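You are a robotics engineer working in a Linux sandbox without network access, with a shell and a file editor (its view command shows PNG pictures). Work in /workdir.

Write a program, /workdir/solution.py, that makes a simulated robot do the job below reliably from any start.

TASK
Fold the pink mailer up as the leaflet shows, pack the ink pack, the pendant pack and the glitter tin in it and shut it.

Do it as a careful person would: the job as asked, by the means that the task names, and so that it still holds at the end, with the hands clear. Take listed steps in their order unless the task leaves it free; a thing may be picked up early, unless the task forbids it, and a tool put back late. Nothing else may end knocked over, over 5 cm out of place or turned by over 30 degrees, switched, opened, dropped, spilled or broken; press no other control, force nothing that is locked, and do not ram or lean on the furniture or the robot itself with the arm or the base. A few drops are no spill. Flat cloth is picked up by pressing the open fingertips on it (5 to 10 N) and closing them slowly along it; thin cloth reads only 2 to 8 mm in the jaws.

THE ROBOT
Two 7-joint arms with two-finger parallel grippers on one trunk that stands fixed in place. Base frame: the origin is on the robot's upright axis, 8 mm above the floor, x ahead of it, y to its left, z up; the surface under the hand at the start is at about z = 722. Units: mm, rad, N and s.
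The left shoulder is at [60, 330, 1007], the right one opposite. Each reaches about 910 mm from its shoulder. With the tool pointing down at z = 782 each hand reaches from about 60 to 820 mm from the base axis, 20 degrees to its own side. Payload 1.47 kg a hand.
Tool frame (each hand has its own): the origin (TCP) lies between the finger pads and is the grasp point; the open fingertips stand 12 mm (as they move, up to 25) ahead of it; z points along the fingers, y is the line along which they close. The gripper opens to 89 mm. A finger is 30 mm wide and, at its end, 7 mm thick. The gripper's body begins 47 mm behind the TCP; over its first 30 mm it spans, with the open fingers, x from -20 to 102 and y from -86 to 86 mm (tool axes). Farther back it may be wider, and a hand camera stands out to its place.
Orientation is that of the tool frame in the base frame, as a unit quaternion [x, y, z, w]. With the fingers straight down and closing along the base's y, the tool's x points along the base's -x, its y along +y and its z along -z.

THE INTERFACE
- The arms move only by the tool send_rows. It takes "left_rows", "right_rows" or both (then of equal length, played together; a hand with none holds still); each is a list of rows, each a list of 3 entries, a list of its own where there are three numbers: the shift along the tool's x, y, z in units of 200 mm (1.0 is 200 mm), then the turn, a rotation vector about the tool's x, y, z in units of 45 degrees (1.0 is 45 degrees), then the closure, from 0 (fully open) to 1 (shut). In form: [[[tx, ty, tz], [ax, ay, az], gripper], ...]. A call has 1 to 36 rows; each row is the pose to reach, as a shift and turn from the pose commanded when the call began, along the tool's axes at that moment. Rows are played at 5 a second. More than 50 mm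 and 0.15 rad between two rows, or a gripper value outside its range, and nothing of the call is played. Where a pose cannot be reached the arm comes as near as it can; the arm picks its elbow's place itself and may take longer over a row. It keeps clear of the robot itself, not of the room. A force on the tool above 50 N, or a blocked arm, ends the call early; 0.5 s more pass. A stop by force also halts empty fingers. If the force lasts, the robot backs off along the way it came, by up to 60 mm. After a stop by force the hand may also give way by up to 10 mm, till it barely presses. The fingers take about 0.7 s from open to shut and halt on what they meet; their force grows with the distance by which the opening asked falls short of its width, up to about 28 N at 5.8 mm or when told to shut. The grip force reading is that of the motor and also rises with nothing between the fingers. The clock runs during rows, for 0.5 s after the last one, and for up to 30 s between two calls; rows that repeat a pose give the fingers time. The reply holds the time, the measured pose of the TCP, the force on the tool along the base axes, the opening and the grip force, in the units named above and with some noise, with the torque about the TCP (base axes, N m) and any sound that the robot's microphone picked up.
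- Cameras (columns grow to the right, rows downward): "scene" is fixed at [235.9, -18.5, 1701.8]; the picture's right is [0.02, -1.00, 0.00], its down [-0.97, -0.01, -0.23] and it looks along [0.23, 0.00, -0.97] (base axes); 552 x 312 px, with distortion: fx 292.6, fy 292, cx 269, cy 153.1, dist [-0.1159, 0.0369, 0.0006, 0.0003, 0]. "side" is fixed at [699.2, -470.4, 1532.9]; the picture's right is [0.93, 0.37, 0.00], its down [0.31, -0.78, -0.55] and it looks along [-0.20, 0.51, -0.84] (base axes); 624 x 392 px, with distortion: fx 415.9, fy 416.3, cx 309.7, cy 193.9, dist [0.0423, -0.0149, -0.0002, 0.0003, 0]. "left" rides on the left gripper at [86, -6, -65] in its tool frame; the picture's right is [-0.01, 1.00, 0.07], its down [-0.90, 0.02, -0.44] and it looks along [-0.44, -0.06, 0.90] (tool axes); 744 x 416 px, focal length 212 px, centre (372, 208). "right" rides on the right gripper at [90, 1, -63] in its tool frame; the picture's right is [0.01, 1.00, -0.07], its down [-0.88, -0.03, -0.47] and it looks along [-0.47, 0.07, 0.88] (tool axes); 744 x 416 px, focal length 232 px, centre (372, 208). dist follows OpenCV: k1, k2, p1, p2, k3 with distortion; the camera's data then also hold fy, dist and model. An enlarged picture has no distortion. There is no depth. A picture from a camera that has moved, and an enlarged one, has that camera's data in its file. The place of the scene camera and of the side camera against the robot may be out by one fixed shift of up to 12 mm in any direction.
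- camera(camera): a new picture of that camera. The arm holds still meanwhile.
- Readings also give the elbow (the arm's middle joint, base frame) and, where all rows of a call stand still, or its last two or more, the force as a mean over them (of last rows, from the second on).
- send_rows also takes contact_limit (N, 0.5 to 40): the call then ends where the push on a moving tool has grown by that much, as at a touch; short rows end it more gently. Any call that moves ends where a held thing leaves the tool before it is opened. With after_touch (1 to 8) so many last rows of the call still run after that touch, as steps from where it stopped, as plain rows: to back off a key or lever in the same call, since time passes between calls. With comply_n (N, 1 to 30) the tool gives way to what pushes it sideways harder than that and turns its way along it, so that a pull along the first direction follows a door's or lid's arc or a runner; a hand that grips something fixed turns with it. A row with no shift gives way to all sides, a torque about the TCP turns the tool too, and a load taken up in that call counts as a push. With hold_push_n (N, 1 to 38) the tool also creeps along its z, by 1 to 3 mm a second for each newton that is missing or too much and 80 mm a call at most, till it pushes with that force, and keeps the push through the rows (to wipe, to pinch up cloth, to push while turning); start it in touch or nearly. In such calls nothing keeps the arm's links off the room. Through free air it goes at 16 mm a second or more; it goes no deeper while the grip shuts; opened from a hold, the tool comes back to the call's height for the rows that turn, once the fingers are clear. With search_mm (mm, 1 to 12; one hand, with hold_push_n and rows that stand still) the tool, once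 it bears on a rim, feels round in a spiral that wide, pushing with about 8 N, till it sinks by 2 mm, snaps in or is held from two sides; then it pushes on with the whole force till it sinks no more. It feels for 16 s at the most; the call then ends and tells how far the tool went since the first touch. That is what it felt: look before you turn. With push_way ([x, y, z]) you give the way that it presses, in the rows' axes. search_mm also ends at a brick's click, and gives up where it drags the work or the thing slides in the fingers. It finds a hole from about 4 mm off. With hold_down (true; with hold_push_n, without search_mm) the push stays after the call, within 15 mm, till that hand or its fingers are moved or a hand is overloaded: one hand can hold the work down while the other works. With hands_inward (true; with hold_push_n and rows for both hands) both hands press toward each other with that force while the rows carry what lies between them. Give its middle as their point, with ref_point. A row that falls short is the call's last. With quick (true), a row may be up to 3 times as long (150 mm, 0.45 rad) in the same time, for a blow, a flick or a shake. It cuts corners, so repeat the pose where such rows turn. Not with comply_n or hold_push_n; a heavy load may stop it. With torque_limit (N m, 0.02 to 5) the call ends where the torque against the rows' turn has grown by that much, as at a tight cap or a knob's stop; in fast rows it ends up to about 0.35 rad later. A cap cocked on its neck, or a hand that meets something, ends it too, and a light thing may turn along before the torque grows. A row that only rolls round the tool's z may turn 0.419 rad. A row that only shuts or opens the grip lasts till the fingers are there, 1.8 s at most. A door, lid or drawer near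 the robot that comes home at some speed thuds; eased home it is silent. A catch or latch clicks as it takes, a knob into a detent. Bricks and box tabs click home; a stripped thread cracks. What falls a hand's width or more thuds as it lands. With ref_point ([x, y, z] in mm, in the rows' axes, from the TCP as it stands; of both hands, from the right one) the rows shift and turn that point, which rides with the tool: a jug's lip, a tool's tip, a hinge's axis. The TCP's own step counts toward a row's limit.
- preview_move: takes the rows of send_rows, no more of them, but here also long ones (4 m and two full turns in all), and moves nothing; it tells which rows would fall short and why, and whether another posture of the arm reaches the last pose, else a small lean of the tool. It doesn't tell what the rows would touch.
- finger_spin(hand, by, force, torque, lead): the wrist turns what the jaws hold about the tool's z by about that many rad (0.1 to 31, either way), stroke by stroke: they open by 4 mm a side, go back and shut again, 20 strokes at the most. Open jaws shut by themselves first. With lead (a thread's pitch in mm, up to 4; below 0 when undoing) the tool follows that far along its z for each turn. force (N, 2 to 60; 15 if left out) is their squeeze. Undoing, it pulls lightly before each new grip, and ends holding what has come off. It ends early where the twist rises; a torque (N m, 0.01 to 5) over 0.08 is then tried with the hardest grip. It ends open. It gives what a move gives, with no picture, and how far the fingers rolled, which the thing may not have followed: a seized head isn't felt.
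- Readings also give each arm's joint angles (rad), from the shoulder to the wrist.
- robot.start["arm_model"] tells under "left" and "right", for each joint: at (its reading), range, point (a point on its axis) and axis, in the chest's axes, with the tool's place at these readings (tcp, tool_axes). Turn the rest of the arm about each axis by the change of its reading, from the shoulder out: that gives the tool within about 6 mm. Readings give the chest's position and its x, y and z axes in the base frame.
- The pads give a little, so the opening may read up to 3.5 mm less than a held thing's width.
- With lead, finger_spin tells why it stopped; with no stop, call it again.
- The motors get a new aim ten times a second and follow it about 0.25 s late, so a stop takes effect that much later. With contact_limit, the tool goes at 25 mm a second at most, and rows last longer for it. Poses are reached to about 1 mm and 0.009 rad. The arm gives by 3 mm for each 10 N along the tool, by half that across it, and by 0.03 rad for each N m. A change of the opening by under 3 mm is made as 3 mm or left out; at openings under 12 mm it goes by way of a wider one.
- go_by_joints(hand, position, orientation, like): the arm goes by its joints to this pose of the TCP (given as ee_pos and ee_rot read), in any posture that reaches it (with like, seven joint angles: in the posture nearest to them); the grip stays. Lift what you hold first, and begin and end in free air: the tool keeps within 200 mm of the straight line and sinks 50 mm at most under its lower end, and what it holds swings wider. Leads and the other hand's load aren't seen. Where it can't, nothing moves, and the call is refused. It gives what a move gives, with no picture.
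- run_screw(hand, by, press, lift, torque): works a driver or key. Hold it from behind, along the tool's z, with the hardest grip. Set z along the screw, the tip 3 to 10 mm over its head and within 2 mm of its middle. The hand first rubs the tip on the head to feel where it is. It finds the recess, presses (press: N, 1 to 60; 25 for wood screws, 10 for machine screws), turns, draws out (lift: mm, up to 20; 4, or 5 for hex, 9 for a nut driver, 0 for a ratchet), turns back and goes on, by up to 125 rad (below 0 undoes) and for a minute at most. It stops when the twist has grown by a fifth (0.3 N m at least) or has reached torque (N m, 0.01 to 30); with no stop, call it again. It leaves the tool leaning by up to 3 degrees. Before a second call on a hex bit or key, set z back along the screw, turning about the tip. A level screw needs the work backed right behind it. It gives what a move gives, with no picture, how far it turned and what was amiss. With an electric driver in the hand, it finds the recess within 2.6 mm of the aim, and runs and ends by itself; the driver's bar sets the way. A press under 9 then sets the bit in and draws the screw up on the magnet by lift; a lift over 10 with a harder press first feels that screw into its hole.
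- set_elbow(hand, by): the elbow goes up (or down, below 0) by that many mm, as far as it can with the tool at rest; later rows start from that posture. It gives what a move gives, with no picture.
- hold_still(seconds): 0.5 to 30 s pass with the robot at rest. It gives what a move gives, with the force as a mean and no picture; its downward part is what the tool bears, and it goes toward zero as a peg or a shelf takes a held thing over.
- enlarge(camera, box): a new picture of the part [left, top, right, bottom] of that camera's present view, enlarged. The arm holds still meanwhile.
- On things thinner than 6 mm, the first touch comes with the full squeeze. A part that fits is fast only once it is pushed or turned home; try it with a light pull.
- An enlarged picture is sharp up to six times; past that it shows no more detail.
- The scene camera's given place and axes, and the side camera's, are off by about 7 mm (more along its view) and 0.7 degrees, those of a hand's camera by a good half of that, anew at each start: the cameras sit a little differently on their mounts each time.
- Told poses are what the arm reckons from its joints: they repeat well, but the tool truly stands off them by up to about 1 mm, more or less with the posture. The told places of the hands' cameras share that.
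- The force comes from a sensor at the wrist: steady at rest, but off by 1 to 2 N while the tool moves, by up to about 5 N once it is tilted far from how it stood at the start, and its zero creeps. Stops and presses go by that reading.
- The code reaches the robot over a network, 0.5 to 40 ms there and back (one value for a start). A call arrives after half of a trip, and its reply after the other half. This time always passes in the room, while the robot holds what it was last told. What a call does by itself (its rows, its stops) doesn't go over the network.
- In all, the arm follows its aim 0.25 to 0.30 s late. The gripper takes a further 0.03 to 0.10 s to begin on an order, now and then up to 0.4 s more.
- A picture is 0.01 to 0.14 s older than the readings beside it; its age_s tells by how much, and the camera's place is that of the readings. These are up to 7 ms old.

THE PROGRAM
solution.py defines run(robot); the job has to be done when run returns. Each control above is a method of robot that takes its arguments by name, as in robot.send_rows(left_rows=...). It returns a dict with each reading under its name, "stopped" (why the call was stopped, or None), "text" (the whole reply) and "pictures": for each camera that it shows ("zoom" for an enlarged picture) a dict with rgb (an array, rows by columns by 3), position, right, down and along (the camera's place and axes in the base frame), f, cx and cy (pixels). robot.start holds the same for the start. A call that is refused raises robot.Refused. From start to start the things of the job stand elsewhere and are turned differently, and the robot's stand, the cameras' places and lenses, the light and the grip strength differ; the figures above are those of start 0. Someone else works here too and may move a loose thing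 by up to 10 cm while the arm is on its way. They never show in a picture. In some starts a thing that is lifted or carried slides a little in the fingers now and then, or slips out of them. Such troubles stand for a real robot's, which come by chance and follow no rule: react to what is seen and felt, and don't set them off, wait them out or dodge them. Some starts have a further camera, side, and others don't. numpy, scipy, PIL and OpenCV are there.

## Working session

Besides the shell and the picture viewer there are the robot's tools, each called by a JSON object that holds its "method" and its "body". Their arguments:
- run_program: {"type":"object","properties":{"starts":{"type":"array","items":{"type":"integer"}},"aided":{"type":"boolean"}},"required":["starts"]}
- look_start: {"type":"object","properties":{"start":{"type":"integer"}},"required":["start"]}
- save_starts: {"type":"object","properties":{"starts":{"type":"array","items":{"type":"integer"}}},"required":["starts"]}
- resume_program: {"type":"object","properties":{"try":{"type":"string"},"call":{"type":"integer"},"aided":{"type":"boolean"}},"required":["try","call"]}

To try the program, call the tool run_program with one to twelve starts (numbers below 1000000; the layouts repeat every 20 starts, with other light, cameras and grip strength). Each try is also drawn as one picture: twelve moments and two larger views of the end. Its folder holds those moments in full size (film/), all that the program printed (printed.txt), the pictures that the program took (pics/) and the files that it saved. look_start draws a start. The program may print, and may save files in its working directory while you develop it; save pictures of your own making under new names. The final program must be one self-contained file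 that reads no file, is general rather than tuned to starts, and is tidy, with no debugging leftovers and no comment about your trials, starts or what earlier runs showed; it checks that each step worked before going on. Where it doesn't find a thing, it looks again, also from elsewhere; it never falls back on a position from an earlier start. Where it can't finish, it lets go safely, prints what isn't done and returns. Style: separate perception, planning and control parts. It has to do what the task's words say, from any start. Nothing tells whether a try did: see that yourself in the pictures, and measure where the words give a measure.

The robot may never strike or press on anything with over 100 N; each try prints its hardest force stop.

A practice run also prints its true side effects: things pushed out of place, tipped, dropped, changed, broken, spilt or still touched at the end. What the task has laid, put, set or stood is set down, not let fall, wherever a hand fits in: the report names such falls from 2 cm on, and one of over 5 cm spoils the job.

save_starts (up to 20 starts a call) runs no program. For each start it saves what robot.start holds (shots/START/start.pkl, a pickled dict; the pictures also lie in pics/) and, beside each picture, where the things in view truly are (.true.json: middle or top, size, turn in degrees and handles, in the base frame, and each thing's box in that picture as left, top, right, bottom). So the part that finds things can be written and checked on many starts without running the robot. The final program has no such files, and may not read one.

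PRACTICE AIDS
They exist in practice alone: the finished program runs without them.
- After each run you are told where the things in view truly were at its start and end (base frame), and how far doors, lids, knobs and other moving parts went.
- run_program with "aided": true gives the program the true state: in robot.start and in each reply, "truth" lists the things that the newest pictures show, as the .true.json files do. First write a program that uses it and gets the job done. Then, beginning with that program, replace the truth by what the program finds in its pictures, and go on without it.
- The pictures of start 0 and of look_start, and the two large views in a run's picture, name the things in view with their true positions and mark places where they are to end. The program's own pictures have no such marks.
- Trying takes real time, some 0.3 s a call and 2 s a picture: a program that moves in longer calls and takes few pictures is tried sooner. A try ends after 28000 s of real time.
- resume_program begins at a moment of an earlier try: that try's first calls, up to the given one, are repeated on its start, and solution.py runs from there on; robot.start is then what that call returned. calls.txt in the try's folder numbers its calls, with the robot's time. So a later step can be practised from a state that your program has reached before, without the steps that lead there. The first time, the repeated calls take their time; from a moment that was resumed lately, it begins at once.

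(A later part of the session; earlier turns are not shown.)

```bash
cd /workdir && cat src/40_control.py src/30_planning.py
```

```text
# ======================================================================== control

class Hand:
    """One arm, commanded in the mailer's frame with v toward its own side."""

    def __init__(self, rig, name):
        self.rig, self.name, self.mirror = rig, name, np.diag((1.0, SIDE[name], 1))
        self.aim = self.measured()

    def reading(self, name):
        return self.rig.readings[f"{self.name}_{name}"]

    def measured(self):
        axes = Rotation.from_quat(self.reading("ee_rot")).as_matrix()
        return Pose(self.reading("ee_pos") + axes[:, 2] * TIP, axes, float(np.clip(self.reading("finger_gap"), 0, OPEN)))

    def to_base(self, pose):
        frame = self.rig.frame
        return Pose(frame.world(self.mirror @ pose.tip), frame.axes @ self.mirror @ pose.axes @ self.mirror, pose.gap)

    def to_own(self, pose):
        frame = self.rig.frame
        return Pose(self.mirror @ frame.local(pose.tip), self.mirror @ frame.axes.T @ pose.axes @ self.mirror, pose.gap)

    def locate(self, sighting):
        """A seen thing's place and turn."""
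        frame = self.rig.frame
        return (self.mirror @ frame.local(sighting.foot))[:2], (sighting.yaw - frame.yaw) * SIDE[self.name]

    def route(self, poses):
        """The poses in the base frame, each with its gap."""
        route = [self.aim]
        for pose in poses:
            route.append(self.to_base(pose._replace(gap=route[-1].gap) if pose.gap is None else pose))
        return route[1:]

    @property
    def pose(self):
        return self.to_own(self.aim)

    @property
    def reached(self):
        return self.to_own(self.measured())

    @property
    def force(self):
        return self.mirror @ self.rig.frame.axes.T @ self.reading("wrist_force")

    @property
    def shoulder(self):
        start = self.rig.robot.start
        return self.mirror @ self.rig.frame.local(np.add(start["chest position"], start["arm_model"][self.name]["point"][0]))

    @property
    def other(self):
        return self.rig.hands[OTHER[self.name]]

    def trust_reading(self, share=1.0):
        """Takes the measured pose as the commanded one, as the robot does after a stop."""
        self.aim = between(self.aim, self.measured()._replace(gap=self.aim.gap), share)

    def go(self, *poses, **options):
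        return self.rig.move({self: poses}, **options)

    def touch(self, pose, force):
        """Feels its way to the pose; tells whether it met something."""
        return self.go(pose, step=2, contact_limit=force)

    def press(self, force, poses=None):
        """Pushes straight down, and goes on doing so while the other hand works."""
        down = -self.aim.axes[2]
        self.go(*(poses or [self.pose] * 3), hold_push_n=force, hold_down=True, push_way=down.tolist())

    def pin(self, pose, force, brace=0):
        """Presses the card on the table without dragging it sideways."""
        self.go(moved(pose, w=20), moved(pose, w=1))
        self.press(force)
        ease = (self.force - U * brace) / 2
        self.press(force, [moved(self.pose, *ease[:2] * share) for share in (0.5, 1, 1)])

    def rise(self, height):
        self.trust_reading()
        top = moved(self.pose, w=height)
        self.go(moved(self.pose, w=22), step=8)
        self.trust_reading()
        self.go(top)

    def set_down(self):
        """Lowers a held thing till it stands, and eases the jaws off it."""
        self.touch(moved(self.pose, w=2 - self.pose.tip[2]), 3)
        self.go(*[moved(self.pose, gap=self.reached.gap + 6)] * 2)

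    def withdraw(self):
        """Lets go of whatever is held and backs away."""
        self.trust_reading()
        if self.reached.gap > max(30, self.aim.gap + 4):
            self.set_down()
        self.go(*[moved(self.pose, gap=min(OPEN, self.reached.gap + 12))] * 2)
        self.go(moved(self.pose, back=110), step=15)


def between(first, last, share):
    twist = Rotation.from_matrix(first.axes.T @ last.axes).as_rotvec()
    return Pose(first.tip + (last.tip - first.tip) * share, first.axes @ Rotation.from_rotvec(twist * share).as_matrix(),
                first.gap + (last.gap - first.gap) * share)


def change(first, last):
    """The TCP's shift and turn from one pose to another, in the first one's axes."""
    shift = last.tip - first.tip - (last.axes[:, 2] - first.axes[:, 2]) * TIP
    return first.axes.T @ shift, Rotation.from_matrix(first.axes.T @ last.axes).as_rotvec(degrees=True)


def spaced(firsts, goals, step, swing):
    """Rows that lead hands from their first poses through the goals, within these limits a row."""
    rows = []
    for lasts in goals:
        count = max(int(np.max(np.linalg.norm(change(*ends), axis=1) / (step, swing))) + 1 for ends in zip(firsts, lasts))
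        rows += [[between(*ends, (i + 1) / count) for ends in zip(firsts, lasts)] for i in range(count)]
        firsts = lasts
    return rows


def as_row(origin, pose):
    shift, twist = change(origin, pose)
    return [(shift / 200).tolist(), (twist / 45).tolist(), float(np.clip(1 - pose.gap / OPEN, 0, 1))]


class Rig:
    """Both arms."""
    ROWS = 36

    def __init__(self, robot):
        self.robot, self.readings, self.frame = robot, robot.start, BLANK
        self.hands = {name: Hand(self, name) for name in HANDS}
        self.clicks = 0

    def bodies(self):
        """The hands as convex bodies in the base frame."""
        poses = [hand.measured() for hand in self.hands.values()]
        return [block_points(block) @ pose.axes.T + pose.tip for pose in poses for block in hand_blocks(pose.gap)]

    def move(self, paths, step=40, swing=8, **options):
        """Leads hands through equally many poses each; tells whether a touch ended that early."""
        hands, elbow_shifts = list(paths), [250, -90, -90]
        rows = list(zip(*(hand.route(poses) for hand, poses in paths.items())))
        while rows:
            rows = spaced([hand.aim for hand in hands], rows, step, swing)
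            played = self.play(hands, rows[:self.ROWS], options, elbow_shifts)
            if played is None:
                return True
            rows = rows[played:]
        return False

    def play(self, hands, rows, options, elbow_shifts):
        """Sends one call; tells how many of its rows are done, or None after a wanted touch."""
        gaps, repeated = [hand.aim.gap for hand in hands], bool(self.readings["stopped"])
        reply = self.readings = self.robot.send_rows(**options, **{
            f"{hand.name}_rows": [as_row(hand.aim, pose) for pose in poses] for hand, poses in zip(hands, zip(*rows))})
        self.clicks += reply["text"].partition("heard")[2].count("click")
        stop = reply["stopped"] or ""
        short = re.search(r"(left|right) hand out of reach.*", reply["text"])
        row = re.search(r"row (\d+)", stop or (short[0] if short else ""))
        played = min(int(row[1]), len(rows)) if row else len(rows)
        for hand, poses, gap in zip(hands, zip(*rows[:played]), gaps):
            hand.aim = poses[-1]
            if "hold_push_n" in options or max(pose.gap for pose in poses) > gap + 1:
                hand.trust_reading()
            elif np.linalg.norm(hand.force) < 3:
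                hand.trust_reading(0.5)
        if stop:
            for hand in self.hands.values():
                hand.trust_reading()
            if "held thing left" in stop:      # springy card does that; the steps check their grips
                return played if repeated else played - 1
            if "contact_limit" in options:
                return None
            raise Trouble(stop)
        if short:
            self.hands[short[1]].trust_reading()
            if not elbow_shifts:
                raise Trouble(short[0])
            with suppress(self.robot.Refused):
                self.readings = self.robot.set_elbow(hand=short[1], by=elbow_shifts.pop(0))
            return played - 1
        return played
# ======================================================================== planning
# Poses are planned for the left hand in the mailer's frame; the right hand plays them mirrored.
# The tip is where the fingertips would be if the jaws were shut. A gap of None keeps the jaws.

Pose = namedtuple("Pose", "tip axes gap")
BLANK = Mailer((0, 0, 0), 0)
SIDE_WALL = 9.6              # thickness of a finished side wall
SIDE_FACE = FLOOR_V + CARD / 2


def lean(roll, out=0, forward=0):
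    """Fingers down with the camera at the back (roll 0), outward (90) or in front (-180), then leant."""
    return turn(V, -forward) @ turn(U, -out) @ turn(W, roll) @ np.diag((1.0, -1, -1))


def at(u, v, w, axes, gap=None):
    return Pose(vec(u, v, w), axes, gap)


def moved(pose, u=0, v=0, w=0, back=0, gap=None):
    return Pose(pose.tip + (u, v, w) - pose.axes[:, 2] * back, pose.axes, pose.gap if gap is None else gap)


def swung(pose, pivot, axis, angle):
    swing = turn(axis, angle)
    return Pose(pivot + swing @ (pose.tip - pivot), swing @ pose.axes, pose.gap)


def by_finger(point, axes, gap, way):
    """Puts the end of the finger that lies toward way at the point."""
    across = axes[:, 1] * np.sign(axes[:, 1] @ way)
    return Pose(point - across * gap / 2 + axes[:, 2] * setback(gap), axes, gap)


def standing(u, v, axes, gap=0):
    """Stands the lowest corners of the fingertips on flat card."""
    corners = np.array([(x, y * (gap / 2 + 6), -setback(gap)) for x in (-15, 15) for y in (-1, 1)]) @ axes.T
    return Pose(vec(u, v, CARD) - corners[corners[:, 2] < corners[:, 2].min() + 1].mean(0), axes, gap)


def spot(panel, u, v, bends):
    """Where a point of the blank lies with these bends, and the way its outer face looks."""
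    axes, shift = BLANK.bent(bends).frames()[panel]
    return shift + axes @ (u, v, CARD / 2), -axes[:, 2]


def pushing(point, normal, axes):
    """Lays the shut fingertips against a panel's outer face."""
    x, y, z = normal @ axes
    thickness = max(abs(x) * FINGER + abs(y) * 6, abs(x) * 8 + abs(y) * 13 + z * 10)
    return Pose(point + normal * (thickness + CARD / 2), axes, 0)


def ramp(value, *pairs):
    """Interpolates between (value, result) pairs."""
    return np.interp(value, *zip(*pairs))


def resting(roll=70, gap=None):
    """Clear of the mailer and with a good view of it."""
    return at(-10, 240, 190, lean(roll, ramp(roll, (0, 0), (70, 18)), ramp(roll, (-90, 0), (0, 15), (70, 0))), gap)


def rolling(first, last):
    return [resting(roll) for roll in steps(first, last, 90)]


def edge_pose(finger, inward, height, tilt, yaw):
    """Open jaws with the narrow side of one finger (-1 the far one, 1 the near one) at the front edge."""
    axes = turn(W, yaw) @ lean(-180, tilt)
    corner = axes @ lean(-180).T @ (FINGER, finger * 47.5, setback(OPEN))
    return Pose(vec(inward - 139, 20 + finger * 47.5, height) - corner, axes, OPEN)


def edge_lift(edge, push):
    """The far finger drags the edge up till the near one can slip under it; then both raise it."""
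    def inward(height, share=1.0):
        return edge + push * share + WALL - np.sqrt(WALL ** 2 - height ** 2)

    drag = [edge_pose(-1, inward(height), height, height * 0.7 - 2, 4) for height in steps(0, 12, 1)]
    slip = [edge_pose(-1, inward(12), 12, 6.4, 0), edge_pose(1, inward(12), 1.4, 6.4, -3),
            edge_pose(1, inward(14), 3, 0, -3), edge_pose(1, inward(14), 3, 0, 0)]
    rise = [edge_pose(1, inward(WALL * sin(angle), 0.5), WALL * sin(angle) - 11, 0, 0) for angle in steps(20, 60, 4)]
    return drag, slip, rise


def front_wall_push(angle):
    reach = ramp(angle, (20, 62), (70, 52))
    point, normal = spot("front", -FLOOR_U - reach, 25, {"front": angle})
    return Pose(point + normal * CARD / 2 - (15, 0, 4), lean(0, 10, 15), 0)


FRONT_GRIP = at(-FLOOR_U, 45, 38, lean(90, 20), 0)


def around_front_wall(angle):
    """Open jaws above the front wall, and down on both sides of it."""
    low = moved(FRONT_GRIP, u=-52 * cos(angle), gap=44)
    return [moved(low, v=25, w=70), low]


def floor_swing(angle):
    """The gripped front wall carries the floor up round the back crease."""
    tilt = turn(V, angle / 5)
    crease = vec(FLOOR_U - 2 * FLOOR_U * cos(angle), FRONT_GRIP.tip[1], CARD / 2 + 2 * FLOOR_U * sin(angle))
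    return Pose(crease + tilt @ W * (FRONT_GRIP.tip[2] - CARD / 2), tilt @ FRONT_GRIP.axes, 0)


def lid_sweep(angle):
    """The side of the fingers pushes the wing's far edge; then their tip slides down to the back wall."""
    reach, v, out, forward = (ramp(angle, (100, first), (128, last)) for first, last in ((158, 58), (108, 40), (35, 10), (0, -15)))
    axes = lean(90, out, forward)
    if angle < 90:
        return Pose(spot("lid", FLOOR_U + 198, 107, {"back": angle})[0] + (13, 0, -32), axes, 0)
    return pushing(*spot("lid", FLOOR_U + reach, v, {"back": angle}), axes)


def back_ear_sweep(angle, wall):
    bends = {"back": ramp(angle, (40, 85), (100, wall)), "left back ear": angle}
    axes = lean(70, ramp(angle, (70, 37), (125, 12)), ramp(angle, (10, 0), (60, 15), (100, 15), (130, 12)))
    return pushing(*spot("left back ear", FLOOR_U + ramp(angle, (0, 24), (90, 20), (150, 14)), EAR_V + 42, bends), axes)


def front_ear_sweep(angle):
    return pushing(*spot("left front ear", -FLOOR_U - 35, EAR_V + 40, {"front": 90, "left front ear": angle}), lean(60, 10))


def tilted(grip):
    """From a grip on the mailer: lifts its far side off the table."""
    return moved(swung(grip, V * FLOOR_V, U, -7), w=12)


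def side_raise(angle):
    """Shut fingers under the far end of the side flap, the wrist off the shoulder and the camera off the wing."""
    u, out, forward = (ramp(angle, (35, first), (80, last)) for first, last in ((15, -25), (32, 42), (-20, 18)))
    axes, reach, wedge = lean(0, out, forward), 128, 90 - out - angle
    point, normal = spot("left inner", u, FLOOR_V + reach, {"left outer": angle})
    point += normal * (CARD / 2 + max(0, (141 - reach) * sin(wedge) / cos(wedge)))
    point += axes[:, 2] * 10 + axes[:, 1] * 13 * np.sign(axes[:, 1] @ normal)
    return moved(Pose(point, axes, 0), back=max(0, (point[2] - 11) / axes[2, 2]))


def inner_finger_at(v, w, gap, out=0):
    axes = lean(0, out, 18)
    return by_finger(vec(-22, v, w + 15 * abs(axes[2, 0])), axes, gap, -V)


def side_roll(angle):
    """One finger rolls the inner wall over by this angle while the other backs the outer wall."""
    ledge = min(95, max(angle / 2, angle - 14))
    reach, out = ramp(angle, (90, 50), (150, 56)), ramp(angle, (40, 42), (90, 25), (130, 0))
    off = CARD / 2 + max(0, 6 * cos(angle + out))
    v = FLOOR_V - LEDGE * sin(ledge) - reach * sin(angle) + off * cos(angle)
    w = RIM + LEDGE * cos(ledge) + reach * cos(angle) + off * sin(angle)
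    if angle < 70:
        return inner_finger_at(v, w, ramp(angle, (0, 0), (50, 65), (70, 72)), out)
    return inner_finger_at(v, w, (SIDE_FACE + ramp(angle, (85, 8), (110, 1), (180, 0)) - v) / cos(out), out)


def side_pinch(width, gap):
    return moved(inner_finger_at(SIDE_FACE - width, 19, width), gap=gap)


SIDE_GRIP = at(-3, SIDE_FACE - SIDE_WALL / 2, 26, lean(0, 0, 27), 0)
SIDE_HOLD = at(-16, SIDE_FACE - SIDE_WALL / 2, 34, lean(0, 0, 20), 0)
OVER_SIDE = moved(SIDE_HOLD, u=-10, w=65, gap=35)


def on_ears(height, gap, u=0):
    """Open fingertips on the top edges of one side's ears: pressing them stands both walls up."""
    return at(u, 112, height - setback(gap), lean(90), gap)


def flap_fork(angle, gap, lid=90):
    """Jaws from the side round the tuck flap; lid is the lid's slope."""
    crease = vec(FLOOR_U + 2.4 - LID * cos(lid), 0, RIM + LID * sin(lid))
    return swung(Pose(crease + (0, 68, 30), lean(90, 75), gap), crease, V, lid - 90 - angle)


def wing_sweep(angle):
    point, normal = spot("left wing", FLOOR_U + WALL + 62, WING_V + 42, {"back": 90, "left wing": angle})
    point += U * ramp(angle, (0, 3.6), (20, -6.4), (90, 3.6))
    return pushing(point, normal, lean(90, 58, ramp(angle, (0, -20), (50, 0))))


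def wing_pinch(v, width, slope=91, along=86):
    """Jaws from the side round the lid and its folded wing."""
    upright = at(74.3 + ramp(width, (25, 0), (45, 3)) - width / 2, v, RIM + along, lean(90, 68), width)
    return swung(upright, vec(FLOOR_U + 0.4, 0, RIM), V, slope - 91)


def over_lid(point, gap, forward, way):
    return by_finger(point + turn(V, -forward) @ W * 15 * sin(10), lean(90, 10, forward), gap, way)


def flap_tuck(slope, bend, gap):
    """The front finger bends the tuck flap in while the back finger lies on the lid."""
    point, normal = spot("flap", FLOOR_U + WALL + LID + 36, -10, {"back": 90, "lid": 90 - slope, "flap": bend})
    return over_lid(point + normal * CARD / 2 + U * 1.8, gap, 26 - slope, -U)


def lid_press(slope, along, gap):
    """The back finger on the lid."""
    point, normal = spot("lid", FLOOR_U + WALL + along, -10, {"back": 90, "lid": 90 - slope})
    return over_lid(point + normal * CARD / 2 + U * 1.8, gap, slope / 5, U)


# The things lie in a row. The outer ones are set down as far out as the hand fits, and then pushed on.
BERTHS = {"ink pack": -1, "pendant pack": 1, "glitter tin": 0}
ROW_U, SET_DOWN_V, ROW_END = -18, 59, 85
CARRY_LEAN = 16              # keeps the camera off the lid
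TURNING_PLACE = (110, 295)   # a hand may roll here without meeting a wing


def holding(u, v, floor, roll, gap=None):
    """Jaws round a thing whose foot is at that height."""
    return at(u, v, floor + 3 + FINGER * sin(CARRY_LEAN) - 2, turn(W, roll) @ lean(0, 0, CARRY_LEAN), gap)


def overhang(thing):
    """How far a thing's middle lies behind the fingers, so that its front leaves room for the tuck flap."""
    return max(0, (thing.length - 52) / 2)


def over_thing(thing, place, floor, roll, gap=None):
    return holding(*(place - overhang(thing) * vec(cos(roll), sin(roll))), floor, roll, gap)


def choose_roll(thing, place, yaw, shoulder, mailer, neighbours):
    """The roll within the wrist's range at which a thing is best picked up."""
    gap = thing.width + 24
    hand = np.vstack([block_points(block, 12) for block in hand_blocks(gap)])
    toward_free, rolls = bearing(vec(170, 0) - place), bearing(shoulder[:2] - place) % 360 - vec(345, 45)

    def cost(roll):
        pose = over_thing(thing, place, 0, np.clip(roll, *rolls))
        points = hand @ pose.axes.T + pose.tip
        way = vec(*(TURNING_PLACE - place), 0)
        room = min(mailer.distance(points + W * 35 * (share > 0) + way * share).min() for share in (0, 0.3, 0.6))
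        low = points[points[:, 2] < THING_HEIGHT + 3, :2]
        for middle, radius in neighbours:
            room = min(room, np.linalg.norm(low - middle, axis=1).min() - radius + 8)
        return (40 * max(0, 15 - room) + 30 * abs(roll - np.clip(roll, *rolls))
                + max(60, abs(wrap(roll - toward_free))) + 0.1 * abs(roll))

    return float(np.clip(min(np.arange(yaw % thing.period - 360, 360, thing.period), key=cost), *rolls))
```

{"method": "run_program", "body": {"starts": [12,15,16,18], "aided": true}}

```text
start 12: the program ran to its end; ended at 129 s after 109 calls; force stops 0; side effects: none; picture: runs/040_start12/film.png
truly, at the start (base frame, mm): pink mailer middle [489.0, 40.0, 737.0], turned -88.0 degrees; ink pack middle [685.0, -236.0, 744.0], turned -180.0 degrees; pink mailer inside top [493.0, 40.0, 738.0], turned -88.0 degrees; pendant pack middle [697.0, 237.0, 744.0], turned -77.0 degrees; glitter tin middle [607.0, 272.0, 744.0], turned -94.0 degrees; pink mailer right wall top middle [494.0, -145.0, 737.0], turned to 0.0 degrees (shut 90.0, open 0.0); pink mailer right outer wall middle [493.0, -107.0, 737.0], turned to 0.0 degrees (shut 90.0, open 0.0); pink mailer right front ear middle [388.0, -105.0, 737.0], turned to -0.0 degrees (shut 90.0, open 0.0); pink mailer right inner wall middle [495.0, -181.0, 737.0], turned to 0.0 degrees (shut 90.0, open 0.0); pink mailer left front ear middle [380.0, 180.0, 737.0], turned to -0.0 degrees (shut 90.0, open 0.0); pink mailer left outer wall middle [484.0, 188.0, 737.0], turned to 0.0 degrees (shut 90.0, open 0.0); pink mailer left wall top middle [483.0, 225.0, 737.0], turned to 0.0 degrees (shut 90.0, open 0.0); pink mailer right back ear middle [597.0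, -99.0, 737.0], turned to 0.0 degrees (shut 90.0, open 0.0); pink mailer left inner wall middle [482.0, 262.0, 737.0], turned to 0.0 degrees (shut 90.0, open 0.0); pink mailer front wall middle [383.0, 37.0, 737.0], turned to 0.0 degrees (shut 90.0, open 0.0); pink mailer left back ear middle [589.0, 185.0, 737.0], turned to 0.0 degrees (shut 90.0, open 0.0)
truly, at the end (base frame, mm): pink mailer middle [491.0, 46.0, 737.0], turned -88.0 degrees; ink pack middle [685.0, -236.0, 744.0], turned -180.0 degrees; pink mailer inside top [495.0, 46.0, 738.0], turned -88.0 degrees; pendant pack middle [696.0, 244.0, 744.0], turned -84.0 degrees; glitter tin middle [607.0, 272.0, 744.0], turned -94.0 degrees; pink mailer left inner wall middle [481.0, 267.0, 737.0], turned to 0.1 degrees (shut 90.0, open 0.0); pink mailer left wall top middle [483.0, 230.0, 737.0], turned to -0.1 degrees (shut 90.0, open 0.0); pink mailer left outer wall middle [484.0, 193.0, 737.0], turned to 0.0 degrees (shut 90.0, open 0.0); pink mailer left front ear middle [402.0, 184.0, 767.0], turned to -0.7 degrees (shut 90.0, open 0.0); pink mailer left back ear middle [585.0, 192.0, 751.0], turned to 0.0 degrees (shut 90.0, open 0.0); pink mailer right lid wing middle [693.0, -74.0, 798.0], turned to 0.1 degrees (shut 90.0, open 0.0); pink mailer left lid wing middle [682.0, 182.0, 798.0], turned to 0.0 degrees (shut 90.0, open 0.0); pen pot middle [849.0, -378.0, 784.0], turned -65.0 degrees; mailer leaflet middle [938.0, -25.0, 868.0], turned -95.0 degrees; pink mailer right back ear middle [598.0, -92.0, 751.0], turned to 0.1 degrees (shut 90.0, open 0.0); pink mailer tuck flap middle [776.0, 58.0, 841.0], turned to 0.0 degrees (shut 90.0, open 0.0)
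truly, parts that move: pink mailer right wall top turns from 90 (shut) to 0 (open) degrees: 0 at the start, 0 to 0 on the way, 0 at the end; pink mailer right outer wall turns from 90 (shut) to 0 (open) degrees: 0 at the start, 0 to 1 on the way, 0.5 at the end; pink mailer right front ear turns from 90 (shut) to 0 (open) degrees: -0 at the start, -11.7 to -0 on the way, -0.7 at the end; pink mailer right inner wall turns from 90 (shut) to 0 (open) degrees: 0 at the start, 0 to 0 on the way, -0 at the end; pink mailer left front ear turns from 90 (shut) to 0 (open) degrees: -0 at the start, -11.7 to -0 on the way, -0.7 at the end; pink mailer left outer wall turns from 90 (shut) to 0 (open) degrees: 0 at the start, 0 to 0.8 on the way, 0 at the end; pink mailer left wall top turns from 90 (shut) to 0 (open) degrees: 0 at the start, -0.1 to 0 on the way, -0.1 at the end; pink mailer right back ear turns from 90 (shut) to 0 (open) degrees: 0 at the start, 0 to 0.1 on the way, 0.1 at the end
Stopped while raising the back wall: right hand out of reach, approached as far as the arm can: row 1 (row 1: the arm is stretched; short by 20.0 mm and 0.017 rad).
Not done: raising the back wall, folding the ears in, raising the side walls, locking the first side wall, locking the second side wall, packing the things, bending the flap and the wings, shutting the lid

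start 15: the program ran to its end; ended at 71 s after 61 calls; force stops 0; side effects: none; picture: runs/040_start15/film.png
truly, at the start (base frame, mm): pink mailer middle [459.0, -84.0, 725.0], turned -69.0 degrees; ink pack middle [740.0, -228.0, 732.0], turned 148.0 degrees; pink mailer inside top [463.0, -83.0, 726.0], turned -69.0 degrees; pendant pack middle [733.0, 229.0, 732.0], turned 35.0 degrees; glitter tin middle [501.0, 207.0, 731.0], turned 138.0 degrees; pink mailer front wall middle [361.0, -123.0, 725.0], turned to 0.0 degrees (shut 90.0, open 0.0); pink mailer right front ear middle [414.0, -255.0, 725.0], turned to -0.0 degrees (shut 90.0, open 0.0); pink mailer right outer wall middle [513.0, -222.0, 725.0], turned to 0.0 degrees (shut 90.0, open 0.0); pink mailer left inner wall middle [378.0, 122.0, 725.0], turned to 0.0 degrees (shut 90.0, open 0.0); pink mailer right wall top middle [526.0, -256.0, 725.0], turned to 0.0 degrees (shut 90.0, open 0.0); pink mailer left wall top middle [392.0, 88.0, 725.0], turned to 0.0 degrees (shut 90.0, open 0.0); pink mailer left back ear middle [504.0, 86.0, 725.0], turned to 0.0 degrees (shut 90.0, open 0.0); pink mailer right inner wall middle [540.0, -291.0, 725.0], turned to 0.0 degrees (shut 90.0, open 0.0); pink mailer left outer wall middle [405.0, 53.0, 725.0], turned to 0.0 degrees (shut 90.0, open 0.0); pink mailer right back ear middle [608.0, -179.0, 725.0], turned to 0.0 degrees (shut 90.0, open 0.0); pink mailer back wall middle [557.0, -46.0, 725.0], turned to -0.0 degrees (shut 90.0, open 0.0)
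truly, at the end (base frame, mm): pink mailer middle [459.0, -88.0, 725.0], turned -69.0 degrees; ink pack middle [740.0, -228.0, 732.0], turned 148.0 degrees; pink mailer inside top [462.0, -86.0, 726.0], turned -69.0 degrees; pendant pack middle [733.0, 229.0, 732.0], turned 35.0 degrees; glitter tin middle [501.0, 207.0, 731.0], turned 138.0 degrees; pink mailer front wall middle [362.0, -125.0, 737.0], turned to 20.8 degrees (shut 90.0, open 0.0); pink mailer right outer wall middle [511.0, -226.0, 725.0], turned to 0.0 degrees (shut 90.0, open 0.0); pink mailer back wall middle [557.0, -50.0, 725.0], turned to -0.0 degrees (shut 90.0, open 0.0); pink mailer left front ear middle [312.0, 8.0, 737.0], turned to -0.0 degrees (shut 90.0, open 0.0); pink mailer right back ear middle [607.0, -184.0, 725.0], turned to 0.0 degrees (shut 90.0, open 0.0); pink mailer right wall top middle [525.0, -261.0, 725.0], turned to 0.0 degrees (shut 90.0, open 0.0); pink mailer right front ear middle [414.0, -257.0, 737.0], turned to -0.0 degrees (shut 90.0, open 0.0); pink mailer right inner wall middle [538.0, -295.0, 725.0], turned to 0.0 degrees (shut 90.0, open 0.0); pink mailer left outer wall middle [406.0, 50.0, 725.0], turned to 0.0 degrees (shut 90.0, open 0.0); pink mailer lid middle [654.0, -13.0, 725.0], turned to -0.0 degrees (shut 90.0, open 0.0); pink mailer right lid wing middle [702.0, -132.0, 725.0], turned to 0.0 degrees (shut 90.0, open 0.0)
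truly, parts that move: pink mailer front wall turns from 90 (shut) to 0 (open) degrees: 0 at the start, 0 to 56.8 on the way, 20.8 at the end; pink mailer right front ear turns from 90 (shut) to 0 (open) degrees: -0 at the start, -0 to -0 on the way, -0 at the end; pink mailer right outer wall turns from 90 (shut) to 0 (open) degrees: 0 at the start, 0 to 0 on the way, 0 at the end; pink mailer left inner wall turns from 90 (shut) to 0 (open) degrees: 0 at the start, 0 to 0 on the way, -0 at the end; pink mailer right wall top turns from 90 (shut) to 0 (open) degrees: 0 at the start, 0 to 0 on the way, 0 at the end; pink mailer left wall top turns from 90 (shut) to 0 (open) degrees: 0 at the start, 0 to 0 on the way, -0 at the end; pink mailer left back ear turns from 90 (shut) to 0 (open) degrees: 0 at the start, 0 to 0 on the way, 0 at the end; pink mailer right inner wall turns from 90 (shut) to 0 (open) degrees: 0 at the start, 0 to 0 on the way, 0 at the end
Stopped while raising the front wall: left hand out of reach, approached as far as the arm can: row 1 (row 1: the arm would meet the other arm; short by 15.0 mm and 0.0 rad).
Not done: raising the front wall, creasing the back wall, raising the back wall, folding the ears in, raising the side walls, locking the first side wall, locking the second side wall, packing the things, bending the flap and the wings, shutting the lid

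start 16: the program ran to its end; ended at 556 s after 384 calls; force stops 0; side effects: none; picture: runs/040_start16/film.png
truly, at the start (base frame, mm): pink mailer middle [356.0, -7.0, 725.0], turned -91.0 degrees; ink pack middle [666.0, -235.0, 732.0], turned -160.0 degrees; pink mailer inside top [360.0, -7.0, 726.0], turned -91.0 degrees; pendant pack middle [704.0, 206.0, 732.0], turned 21.0 degrees; glitter tin middle [727.0, 114.0, 731.0], turned 80.0 degrees; pink mailer right back ear middle [457.0, -152.0, 725.0], turned to 0.0 degrees (shut 90.0, open 0.0); pink mailer right outer wall middle [353.0, -155.0, 725.0], turned to 0.0 degrees (shut 90.0, open 0.0); pink mailer right wall top middle [352.0, -192.0, 725.0], turned to 0.0 degrees (shut 90.0, open 0.0); pink mailer left back ear middle [463.0, 133.0, 725.0], turned to 0.0 degrees (shut 90.0, open 0.0); pink mailer left wall top middle [359.0, 178.0, 725.0], turned to 0.0 degrees (shut 90.0, open 0.0); pink mailer left inner wall middle [360.0, 214.0, 725.0], turned to 0.0 degrees (shut 90.0, open 0.0); pink mailer right inner wall middle [351.0, -229.0, 725.0], turned to 0.0 degrees (shut 90.0, open 0.0); pink mailer left outer wall middle [359.0, 140.0, 725.0], turned to 0.0 degrees (shut 90.0, open 0.0); pink mailer right lid wing middle [564.0, -139.0, 725.0], turned to 0.0 degrees (shut 90.0, open 0.0); pink mailer back wall middle [461.0, -9.0, 725.0], turned to -0.0 degrees (shut 90.0, open 0.0); pink mailer left lid wing middle [569.0, 116.0, 725.0], turned to 0.0 degrees (shut 90.0, open 0.0)
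truly, at the end (base frame, mm): pink mailer middle [380.0, -6.0, 725.0], turned -91.0 degrees; ink pack middle [376.0, -71.0, 735.0], turned -172.0 degrees; pink mailer inside top [384.0, -6.0, 726.0], turned -91.0 degrees; pendant pack middle [360.0, 59.0, 735.0], turned 87.0 degrees; glitter tin middle [360.0, -10.0, 734.0], turned 170.0 degrees; pink mailer right wall top middle [378.0, -116.0, 793.0], turned to 89.0 degrees (shut 90.0, open 0.0); pink mailer left wall top middle [383.0, 104.0, 793.0], turned to 93.3 degrees (shut 90.0, open 0.0); pink mailer right lid wing middle [375.0, -105.0, 774.0], turned to 96.0 degrees (shut 90.0, open 0.0); pink mailer left lid wing middle [379.0, 92.0, 774.0], turned to 98.7 degrees (shut 90.0, open 0.0); pink mailer right outer wall middle [378.0, -119.0, 759.0], turned to 89.6 degrees (shut 90.0, open 0.0); pink mailer left outer wall middle [383.0, 108.0, 759.0], turned to 89.6 degrees (shut 90.0, open 0.0); pink mailer right inner wall middle [378.0, -112.0, 760.0], turned to 90.4 degrees (shut 90.0, open 0.0); pink mailer left inner wall middle [383.0, 101.0, 759.0], turned to 86.1 degrees (shut 90.0, open 0.0); pink mailer right front ear middle [339.0, -115.0, 758.0], turned to 89.6 degrees (shut 90.0, open 0.0); pink mailer left front ear middle [344.0, 105.0, 758.0], turned to 89.6 degrees (shut 90.0, open 0.0); pink mailer right back ear middle [417.0, -117.0, 757.0], turned to 89.6 degrees (shut 90.0, open 0.0)
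truly, parts that move: pink mailer right back ear turns from 90 (shut) to 0 (open) degrees: 0 at the start, -10.5 to 90 on the way, 89.6 at the end; pink mailer right outer wall turns from 90 (shut) to 0 (open) degrees: 0 at the start, 0 to 90.4 on the way, 89.6 at the end; pink mailer right wall top turns from 90 (shut) to 0 (open) degrees: 0 at the start, 0 to 92.2 on the way, 89 at the end; pink mailer left back ear turns from 90 (shut) to 0 (open) degrees: 0 at the start, -10.5 to 90 on the way, 89.6 at the end; pink mailer left wall top turns from 90 (shut) to 0 (open) degrees: 0 at the start, -0.2 to 93.4 on the way, 93.3 at the end; pink mailer left inner wall turns from 90 (shut) to 0 (open) degrees: 0 at the start, 0 to 108.5 on the way, 86.1 at the end; pink mailer right inner wall turns from 90 (shut) to 0 (open) degrees: 0 at the start, 0 to 108.1 on the way, 90.4 at the end; pink mailer left outer wall turns from 90 (shut) to 0 (open) degrees: 0 at the start, 0 to 90.4 on the way, 89.6 at the end
Stopped while shutting the lid: the lid does not stay shut.
Not done: shutting the lid

start 18: the program ran to its end; ended at 101 s after 76 calls; force stops 0; side effects: none; picture: runs/040_start18/film.png
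truly, at the start (base frame, mm): pink mailer middle [420.0, 79.0, 729.0], turned -124.0 degrees; ink pack middle [449.0, -224.0, 736.0], turned 21.0 degrees; pink mailer inside top [424.0, 77.0, 730.0], turned -124.0 degrees; pendant pack middle [739.0, 175.0, 735.0], turned -66.0 degrees; glitter tin middle [655.0, 209.0, 736.0], turned 89.0 degrees; pink mailer left front ear middle [415.0, 255.0, 729.0], turned to -0.0 degrees (shut 90.0, open 0.0); pink mailer left wall top middle [525.0, 231.0, 729.0], turned to 0.0 degrees (shut 90.0, open 0.0); pink mailer left outer wall middle [504.0, 200.0, 729.0], turned to 0.0 degrees (shut 90.0, open 0.0); pink mailer left inner wall middle [546.0, 261.0, 729.0], turned to 0.0 degrees (shut 90.0, open 0.0); pink mailer left back ear middle [587.0, 137.0, 729.0], turned to 0.0 degrees (shut 90.0, open 0.0); pink mailer front wall middle [333.0, 138.0, 729.0], turned to 0.0 degrees (shut 90.0, open 0.0); pink mailer right back ear middle [426.0, -98.0, 729.0], turned to 0.0 degrees (shut 90.0, open 0.0); pink mailer right lid wing middle [522.0, -146.0, 729.0], turned to 0.0 degrees (shut 90.0, open 0.0); pink mailer back wall middle [507.0, 19.0, 729.0], turned to -0.0 degrees (shut 90.0, open 0.0); pink mailer right outer wall middle [337.0, -43.0, 729.0], turned to 0.0 degrees (shut 90.0, open 0.0); pink mailer right wall top middle [316.0, -74.0, 729.0], turned to 0.0 degrees (shut 90.0, open 0.0)
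truly, at the end (base frame, mm): pink mailer middle [419.0, 77.0, 729.0], turned -125.0 degrees; ink pack middle [449.0, -224.0, 736.0], turned 21.0 degrees; pink mailer inside top [422.0, 75.0, 730.0], turned -125.0 degrees; pendant pack middle [739.0, 175.0, 735.0], turned -66.0 degrees; glitter tin middle [655.0, 209.0, 736.0], turned 89.0 degrees; pink mailer left outer wall middle [503.0, 198.0, 729.0], turned to 0.0 degrees (shut 90.0, open 0.0); pink mailer left back ear middle [586.0, 135.0, 729.0], turned to 0.0 degrees (shut 90.0, open 0.0); pink mailer left wall top middle [524.0, 229.0, 729.0], turned to -0.0 degrees (shut 90.0, open 0.0); pink mailer left front ear middle [431.0, 241.0, 760.0], turned to -0.8 degrees (shut 90.0, open 0.0); pink mailer left inner wall middle [545.0, 260.0, 729.0], turned to -0.0 degrees (shut 90.0, open 0.0); pink mailer front wall middle [351.0, 124.0, 761.0], turned to 70.4 degrees (shut 90.0, open 0.0); pink mailer back wall middle [506.0, 17.0, 729.0], turned to 0.0 degrees (shut 90.0, open 0.0); pink mailer right front ear middle [270.0, 7.0, 760.0], turned to -0.8 degrees (shut 90.0, open 0.0); pink mailer left lid wing middle [665.0, 62.0, 729.0], turned to 0.0 degrees (shut 90.0, open 0.0); pink mailer lid middle [592.0, -42.0, 729.0], turned to -0.0 degrees (shut 90.0, open 0.0); pink mailer right outer wall middle [335.0, -45.0, 729.0], turned to 0.0 degrees (shut 90.0, open 0.0)
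truly, parts that move: pink mailer left front ear turns from 90 (shut) to 0 (open) degrees: -0 at the start, -9.4 to -0 on the way, -0.8 at the end; pink mailer left wall top turns from 90 (shut) to 0 (open) degrees: 0 at the start, 0 to 0 on the way, -0 at the end; pink mailer left outer wall turns from 90 (shut) to 0 (open) degrees: 0 at the start, 0 to 0.1 on the way, 0 at the end; pink mailer left inner wall turns from 90 (shut) to 0 (open) degrees: 0 at the start, 0 to 0 on the way, -0 at the end; pink mailer left back ear turns from 90 (shut) to 0 (open) degrees: 0 at the start, 0 to 0 on the way, 0 at the end; pink mailer front wall turns from 90 (shut) to 0 (open) degrees: 0 at the start, 0 to 140.3 on the way, 70.4 at the end; pink mailer right back ear turns from 90 (shut) to 0 (open) degrees: 0 at the start, 0 to 0 on the way, 0 at the end; pink mailer right lid wing turns from 90 (shut) to 0 (open) degrees: 0 at the start, 0 to 0 on the way, 0 at the end
Stopped while raising the front wall: right hand out of reach, approached as far as the arm can: row 1 (row 1: the arm would meet the other arm; short by 27.0 mm and 0.0 rad).
Not done: raising the front wall, creasing the back wall, raising the back wall, folding the ears in, raising the side walls, locking the first side wall, locking the second side wall, packing the things, bending the flap and the wings, shutting the lid
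```

```bash
cd /workdir && cat dev/lg.py dev/hooks.py dev/build.py && ls runs | tail -30 && python3 - <<'E'
import json,glob
for s in range(20):
    f=sorted(glob.glob(f'shots/{s}/pics/*scene*.true.json'))[0]
    d=json.load(open(f))
    things=d if isinstance(d,list) else d.get('things',d)
    for t in things:
        if t['name']=='pink mailer': print(s,{k:v for k,v in t.items() if k in('middle','turn','turned','turn_deg','yaw')} or t)
E
```

```text
"""lg.py RUN[_startS] [from_stage [to_stage]] [-a]: looks and stops (or all lines)"""
import sys,glob
a=[x for x in sys.argv[1:] if x!='-a']; lo=int(a[1]) if len(a)>1 else 0; hi=int(a[2]) if len(a)>2 else 99
for d in sorted(glob.glob(f'/workdir/runs/{a[0]}'+('' if '_' in a[0] else '_*'))):
    print('#####',d[14:]); st=0
    for l in open(d+'/log.txt'):
        l=l.rstrip()
        if l.startswith('=='): st=int(l.split()[1])
        if l.strip().startswith(('File','~','^','raise','Traceback','return')) or not l: continue
        if lo<=st<=hi and ('-a' in sys.argv or not l.startswith('  #') or any(k in l for k in('reach','heard')) or ('stopped' in l and 'LEFT' not in l)): print(l.strip()[:170])


# ---- dev hooks
import pickle, base64, traceback, time, inspect
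LOG=open('log.txt','w'); QLOG=open('q.txt','w')
def log(*a): print(*a,file=LOG,flush=True)
f1=lambda v: ','.join('%.1f'%a for a in v)
f0=lambda v: ','.join('%.0f'%a for a in v)
TRUE={'front wall':'front','back wall':'back','lid':'lid','tuck flap':'flap'}
for _h in HANDS: TRUE|={f'{_h} {a}':f'{_h} {b}' for a,b in(('front ear',)*2,('back ear',)*2,('outer wall','outer'),('wall top','ledge'),('inner wall','inner'),('lid wing','wing'))}
SH={v:''.join(w[0] for w in k.split()).upper() for k,v in TRUE.items()}
class Spy:
    def __init__(s,robot,n=0,start=None):
        s.r,s.n,s.T,s.Refused,s.D=robot,n,{},robot.Refused,[]; s.start=dict(robot.start); s.P=[]
        if start: s.start['pictures']={c:dict(p,rgb=np.zeros(p['rgb'],np.uint8)) for c,p in start.items()}
    def __getattr__(s,name):
        def call(**k):
            s.n+=1; r=getattr(s.r,name)(**k)
            if 'left_joint angles' in r: print(s.n,where(),*r['left_joint angles'],*r['right_joint angles'],file=QLOG,flush=True)
            if name=='send_rows': s.last=r
            for t in r.get('truth') or []: s.T[t['name'].replace('pink mailer ','')]=t
            return r
        return call
def where():
    return next((f.function for f in inspect.stack(0)[2:] if hasattr(Job,f.function) and f.function not in('both','look','insist')),'')
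def _play(self,hands,rows,options,es,_f=Rig.play):
    try: return _f(self,hands,rows,options,es)
    finally:
        r=self.robot.last; extra=[l for l in r['text'].split('\n') if not l.startswith(('time_s','left_','right_','chest','stopped in','left joints allow','right joints allow'))]
        st=r['stopped'] or ''; st='TOUCH' if 'as much as was asked' in st else st.replace('the held thing left the tool; the commanded pose is now the measured one','LEFT')[:120]
        for h,p in zip(hands,rows[-1]):
            e=h.reached.tip-h.to_own(p).tip
            log(f"  #{self.robot.n} {where()} {h.name[0]}",f0(h.reached.tip),*(['e',f1(e)] if abs(e).max()>1.5 else []),'F',f0(h.force),*(['gap',h.reading('finger_gap')] if .5<h.reading('finger_gap')<88 else []),*(['q7=%.0f'%np.degrees(h.reading('joint angles')[6]),'el',f0(h.reading('elbow'))] if abs(h.reading('joint angles')[6])>2.85 else []),*(['oF',f0(h.other.force)] if abs(h.other.force).max()>3 else []),st,' '.join(extra)[:200])
Rig.play=_play
def _view(self,name,points=None,_f=Job.view):
    v=_f(self,name,points); v.n=self.robot.n; return v
Job.view=_view
def report(job,tag):
    T=job.robot.T; m=job.mailer; out=[]
    if 'pink mailer' in T:
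        t=T['pink mailer']; out=['err',f1(-m.local(vec(*t['centre']))[:2]),'%.1f'%wrap(m.yaw-t['yaw']-90,180)]
    tr={TRUE[k]:t.get('now') for k,t in T.items() if k in TRUE}
    log(f'#{job.robot.n} LOOK {tag}',f0(m.origin),'%.1f'%m.yaw,*out,*[f"{SH[k]}={b:.0f}"+(f"/{tr[k]:.0f}" if tr.get(k) is not None else '') for k,b in m.bends.items() if k in SH and (k in job.exp or k=='back' and 30<b<85 or abs(b-(b if tr.get(k) is None else tr[k]))>(15 if 'ear' in k or 'ledge' in k else 5.5))])
def slim(v): return dict(cam=v.camera.name,n=v.n,parts=v.robot_parts,pic=dict(position=v.position,right=v.axes[:,0],down=v.axes[:,1],along=v.axes[:,2],f=v.f,cx=v.centre[0]+.5,cy=v.centre[1]+.5))
def _views(self,expected=None,_f=Job.views):
    self.vs=_f(self,expected); return self.vs
Job.views=_views
mstate=lambda m:(m.origin,m.yaw,dict(m.bends))
def _look(self,expected=None,*a,_f=Job.look,**k):
    self.robot.T.clear(); before=mstate(self.mailer); self.exp=expected or {}
    try: return _f(self,expected,*a,**k)
    finally:
        report(self,where()+' c%.2f'%confidence(self.vs,self.mailer))
        self.robot.D.append(dict(n=self.robot.n,where=where(),before=before,expected=self.exp,after=mstate(self.mailer),views=[slim(v) for v in self.vs],truth=dict(self.robot.T)))
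Job.look=_look
def _spot(view,thing,middle,reach,cell,_f=spot_thing):
    s=_f(view,thing,middle,reach,cell); t=SPY[0].T.get(thing.name)
    SPY[0].P.append(dict(view=slim(view),thing=thing.name,middle=middle,reach=reach,cell=cell,truth=t))
    log(f'  SPOT {view.n} {view.camera.name} {thing.name} {s.score:.2f}',*(['err',f1((s.foot-t['centre'])[:2]),'%.0f'%wrap(s.yaw-t['yaw'],thing.period)] if t else [f0(s.foot)])); return s
spot_thing=_spot; SPY=[]
def _stages(self,_f=Job.stages):
    def wrapped(i,name,fn):
        def go():
            log(f'== {i} {name} call {self.robot.n} t={self.rig.readings["time_s"]} first={self.first.name}')
            STATES[i]=dict(n=self.robot.n,m=mstate(self.mailer),first=self.first.name,cams={k:dict(vars(c)) for k,c in self.cameras.items()},aims={k:tuple(h.aim) for k,h in self.rig.hands.items()},
                readings={k:v for k,v in self.rig.readings.items() if k not in('pictures','truth','arm_model')},start={c:dict(p,rgb=p['rgb'].shape) for c,p in self.robot.start['pictures'].items()})
            if i>=LAST: raise SystemExit
            try: fn()
            except Exception: log(traceback.format_exc()[-600:]); raise
            if i==0: self.exp={}; report(self,'survey'); log('  ',self.robot.T.get('pink mailer',{}).get('foot_top_z'),*[f1(c.error) for c in self.cameras.values()])
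        return name,go
    if RESUME:
        S=RESUME; self.rig.frame=Mailer(*S['m']); self.first=self.rig.hands[S['first']]; self.second=self.first.other
        for k,c in S['cams'].items(): vars(self.cameras[k]).update(c)
        for k,a in S['aims'].items(): self.rig.hands[k].aim=Pose(*a)
    return [wrapped(i,*s) for i,s in enumerate(_f(self)) if i>=FIRST]
Job.stages=_stages
STATES={}
def run(robot,_f=run):
    global RESUME
    RESUME=RESUME and pickle.loads(base64.b64decode(RESUME))
    spy=Spy(robot,RESUME['n'],RESUME['start']) if RESUME else Spy(robot)
    SPY.append(spy)
    if RESUME: spy.start|=RESUME['readings']
    try: _f(spy)
    except SystemExit: pass
    except Exception: log(traceback.format_exc()[-600:])
    pickle.dump(spy.P,open('spots.pkl','wb')); pickle.dump((STATES,spy.D),open('data.pkl','wb'))
"""build.py final | dev [last_stage] | resume RUN STAGE [last_stage]"""
import sys,glob,pickle,base64
src='\n\n'.join(open(f).read() for f in sorted(glob.glob('/workdir/src/*.py'))); a=sys.argv[1:]
if a[0]!='final':
    src+=open('/workdir/dev/hooks.py').read()
    if a[0]=='dev': src+=f"RESUME=None; FIRST=0; LAST={a[1] if len(a)>1 else 99}\n"
    else:
        S=pickle.load(open(f'/workdir/runs/{a[1]}/data.pkl','rb'))[0][int(a[2])]; print('call',S['n'])
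        src+=f"RESUME={base64.b64encode(pickle.dumps(S))!r}; FIRST={a[2]}; LAST={a[3] if len(a)>3 else 99}\n"
compile(src,'solution.py','exec'); open('/workdir/solution.py','w').write(src)
030_start1
031_start1
032_start1
033_start0
033_start14
033_start15
033_start18
033_start3
033_start5
035_start1
035_start12
035_start15
035_start18
036_start1
036_start10
036_start15
036_start18
037_start1
037_start12
037_start15
037_start18
038_start1
039_start12
039_start16
039_start18
039_start3
040_start12
040_start15
040_start16
040_start18
0 {'yaw': -101.0}
1 {'yaw': -96.0}
2 {'yaw': -86.0}
3 {'yaw': -85.0}
4 {'yaw': -99.0}
5 {'yaw': -91.0}
6 {'yaw': -90.0}
7 {'yaw': -92.0}
8 {'yaw': -75.0}
9 {'yaw': -99.0}
10 {'yaw': -104.0}
11 {'yaw': -93.0}
12 {'yaw': -109.0}
13 {'yaw': -79.0}
14 {'yaw': -95.0}
15 {'yaw': -69.0}
16 {'yaw': -91.0}
17 {'yaw': -78.0}
18 {'yaw': -124.0}
19 {'yaw': -88.0}
```

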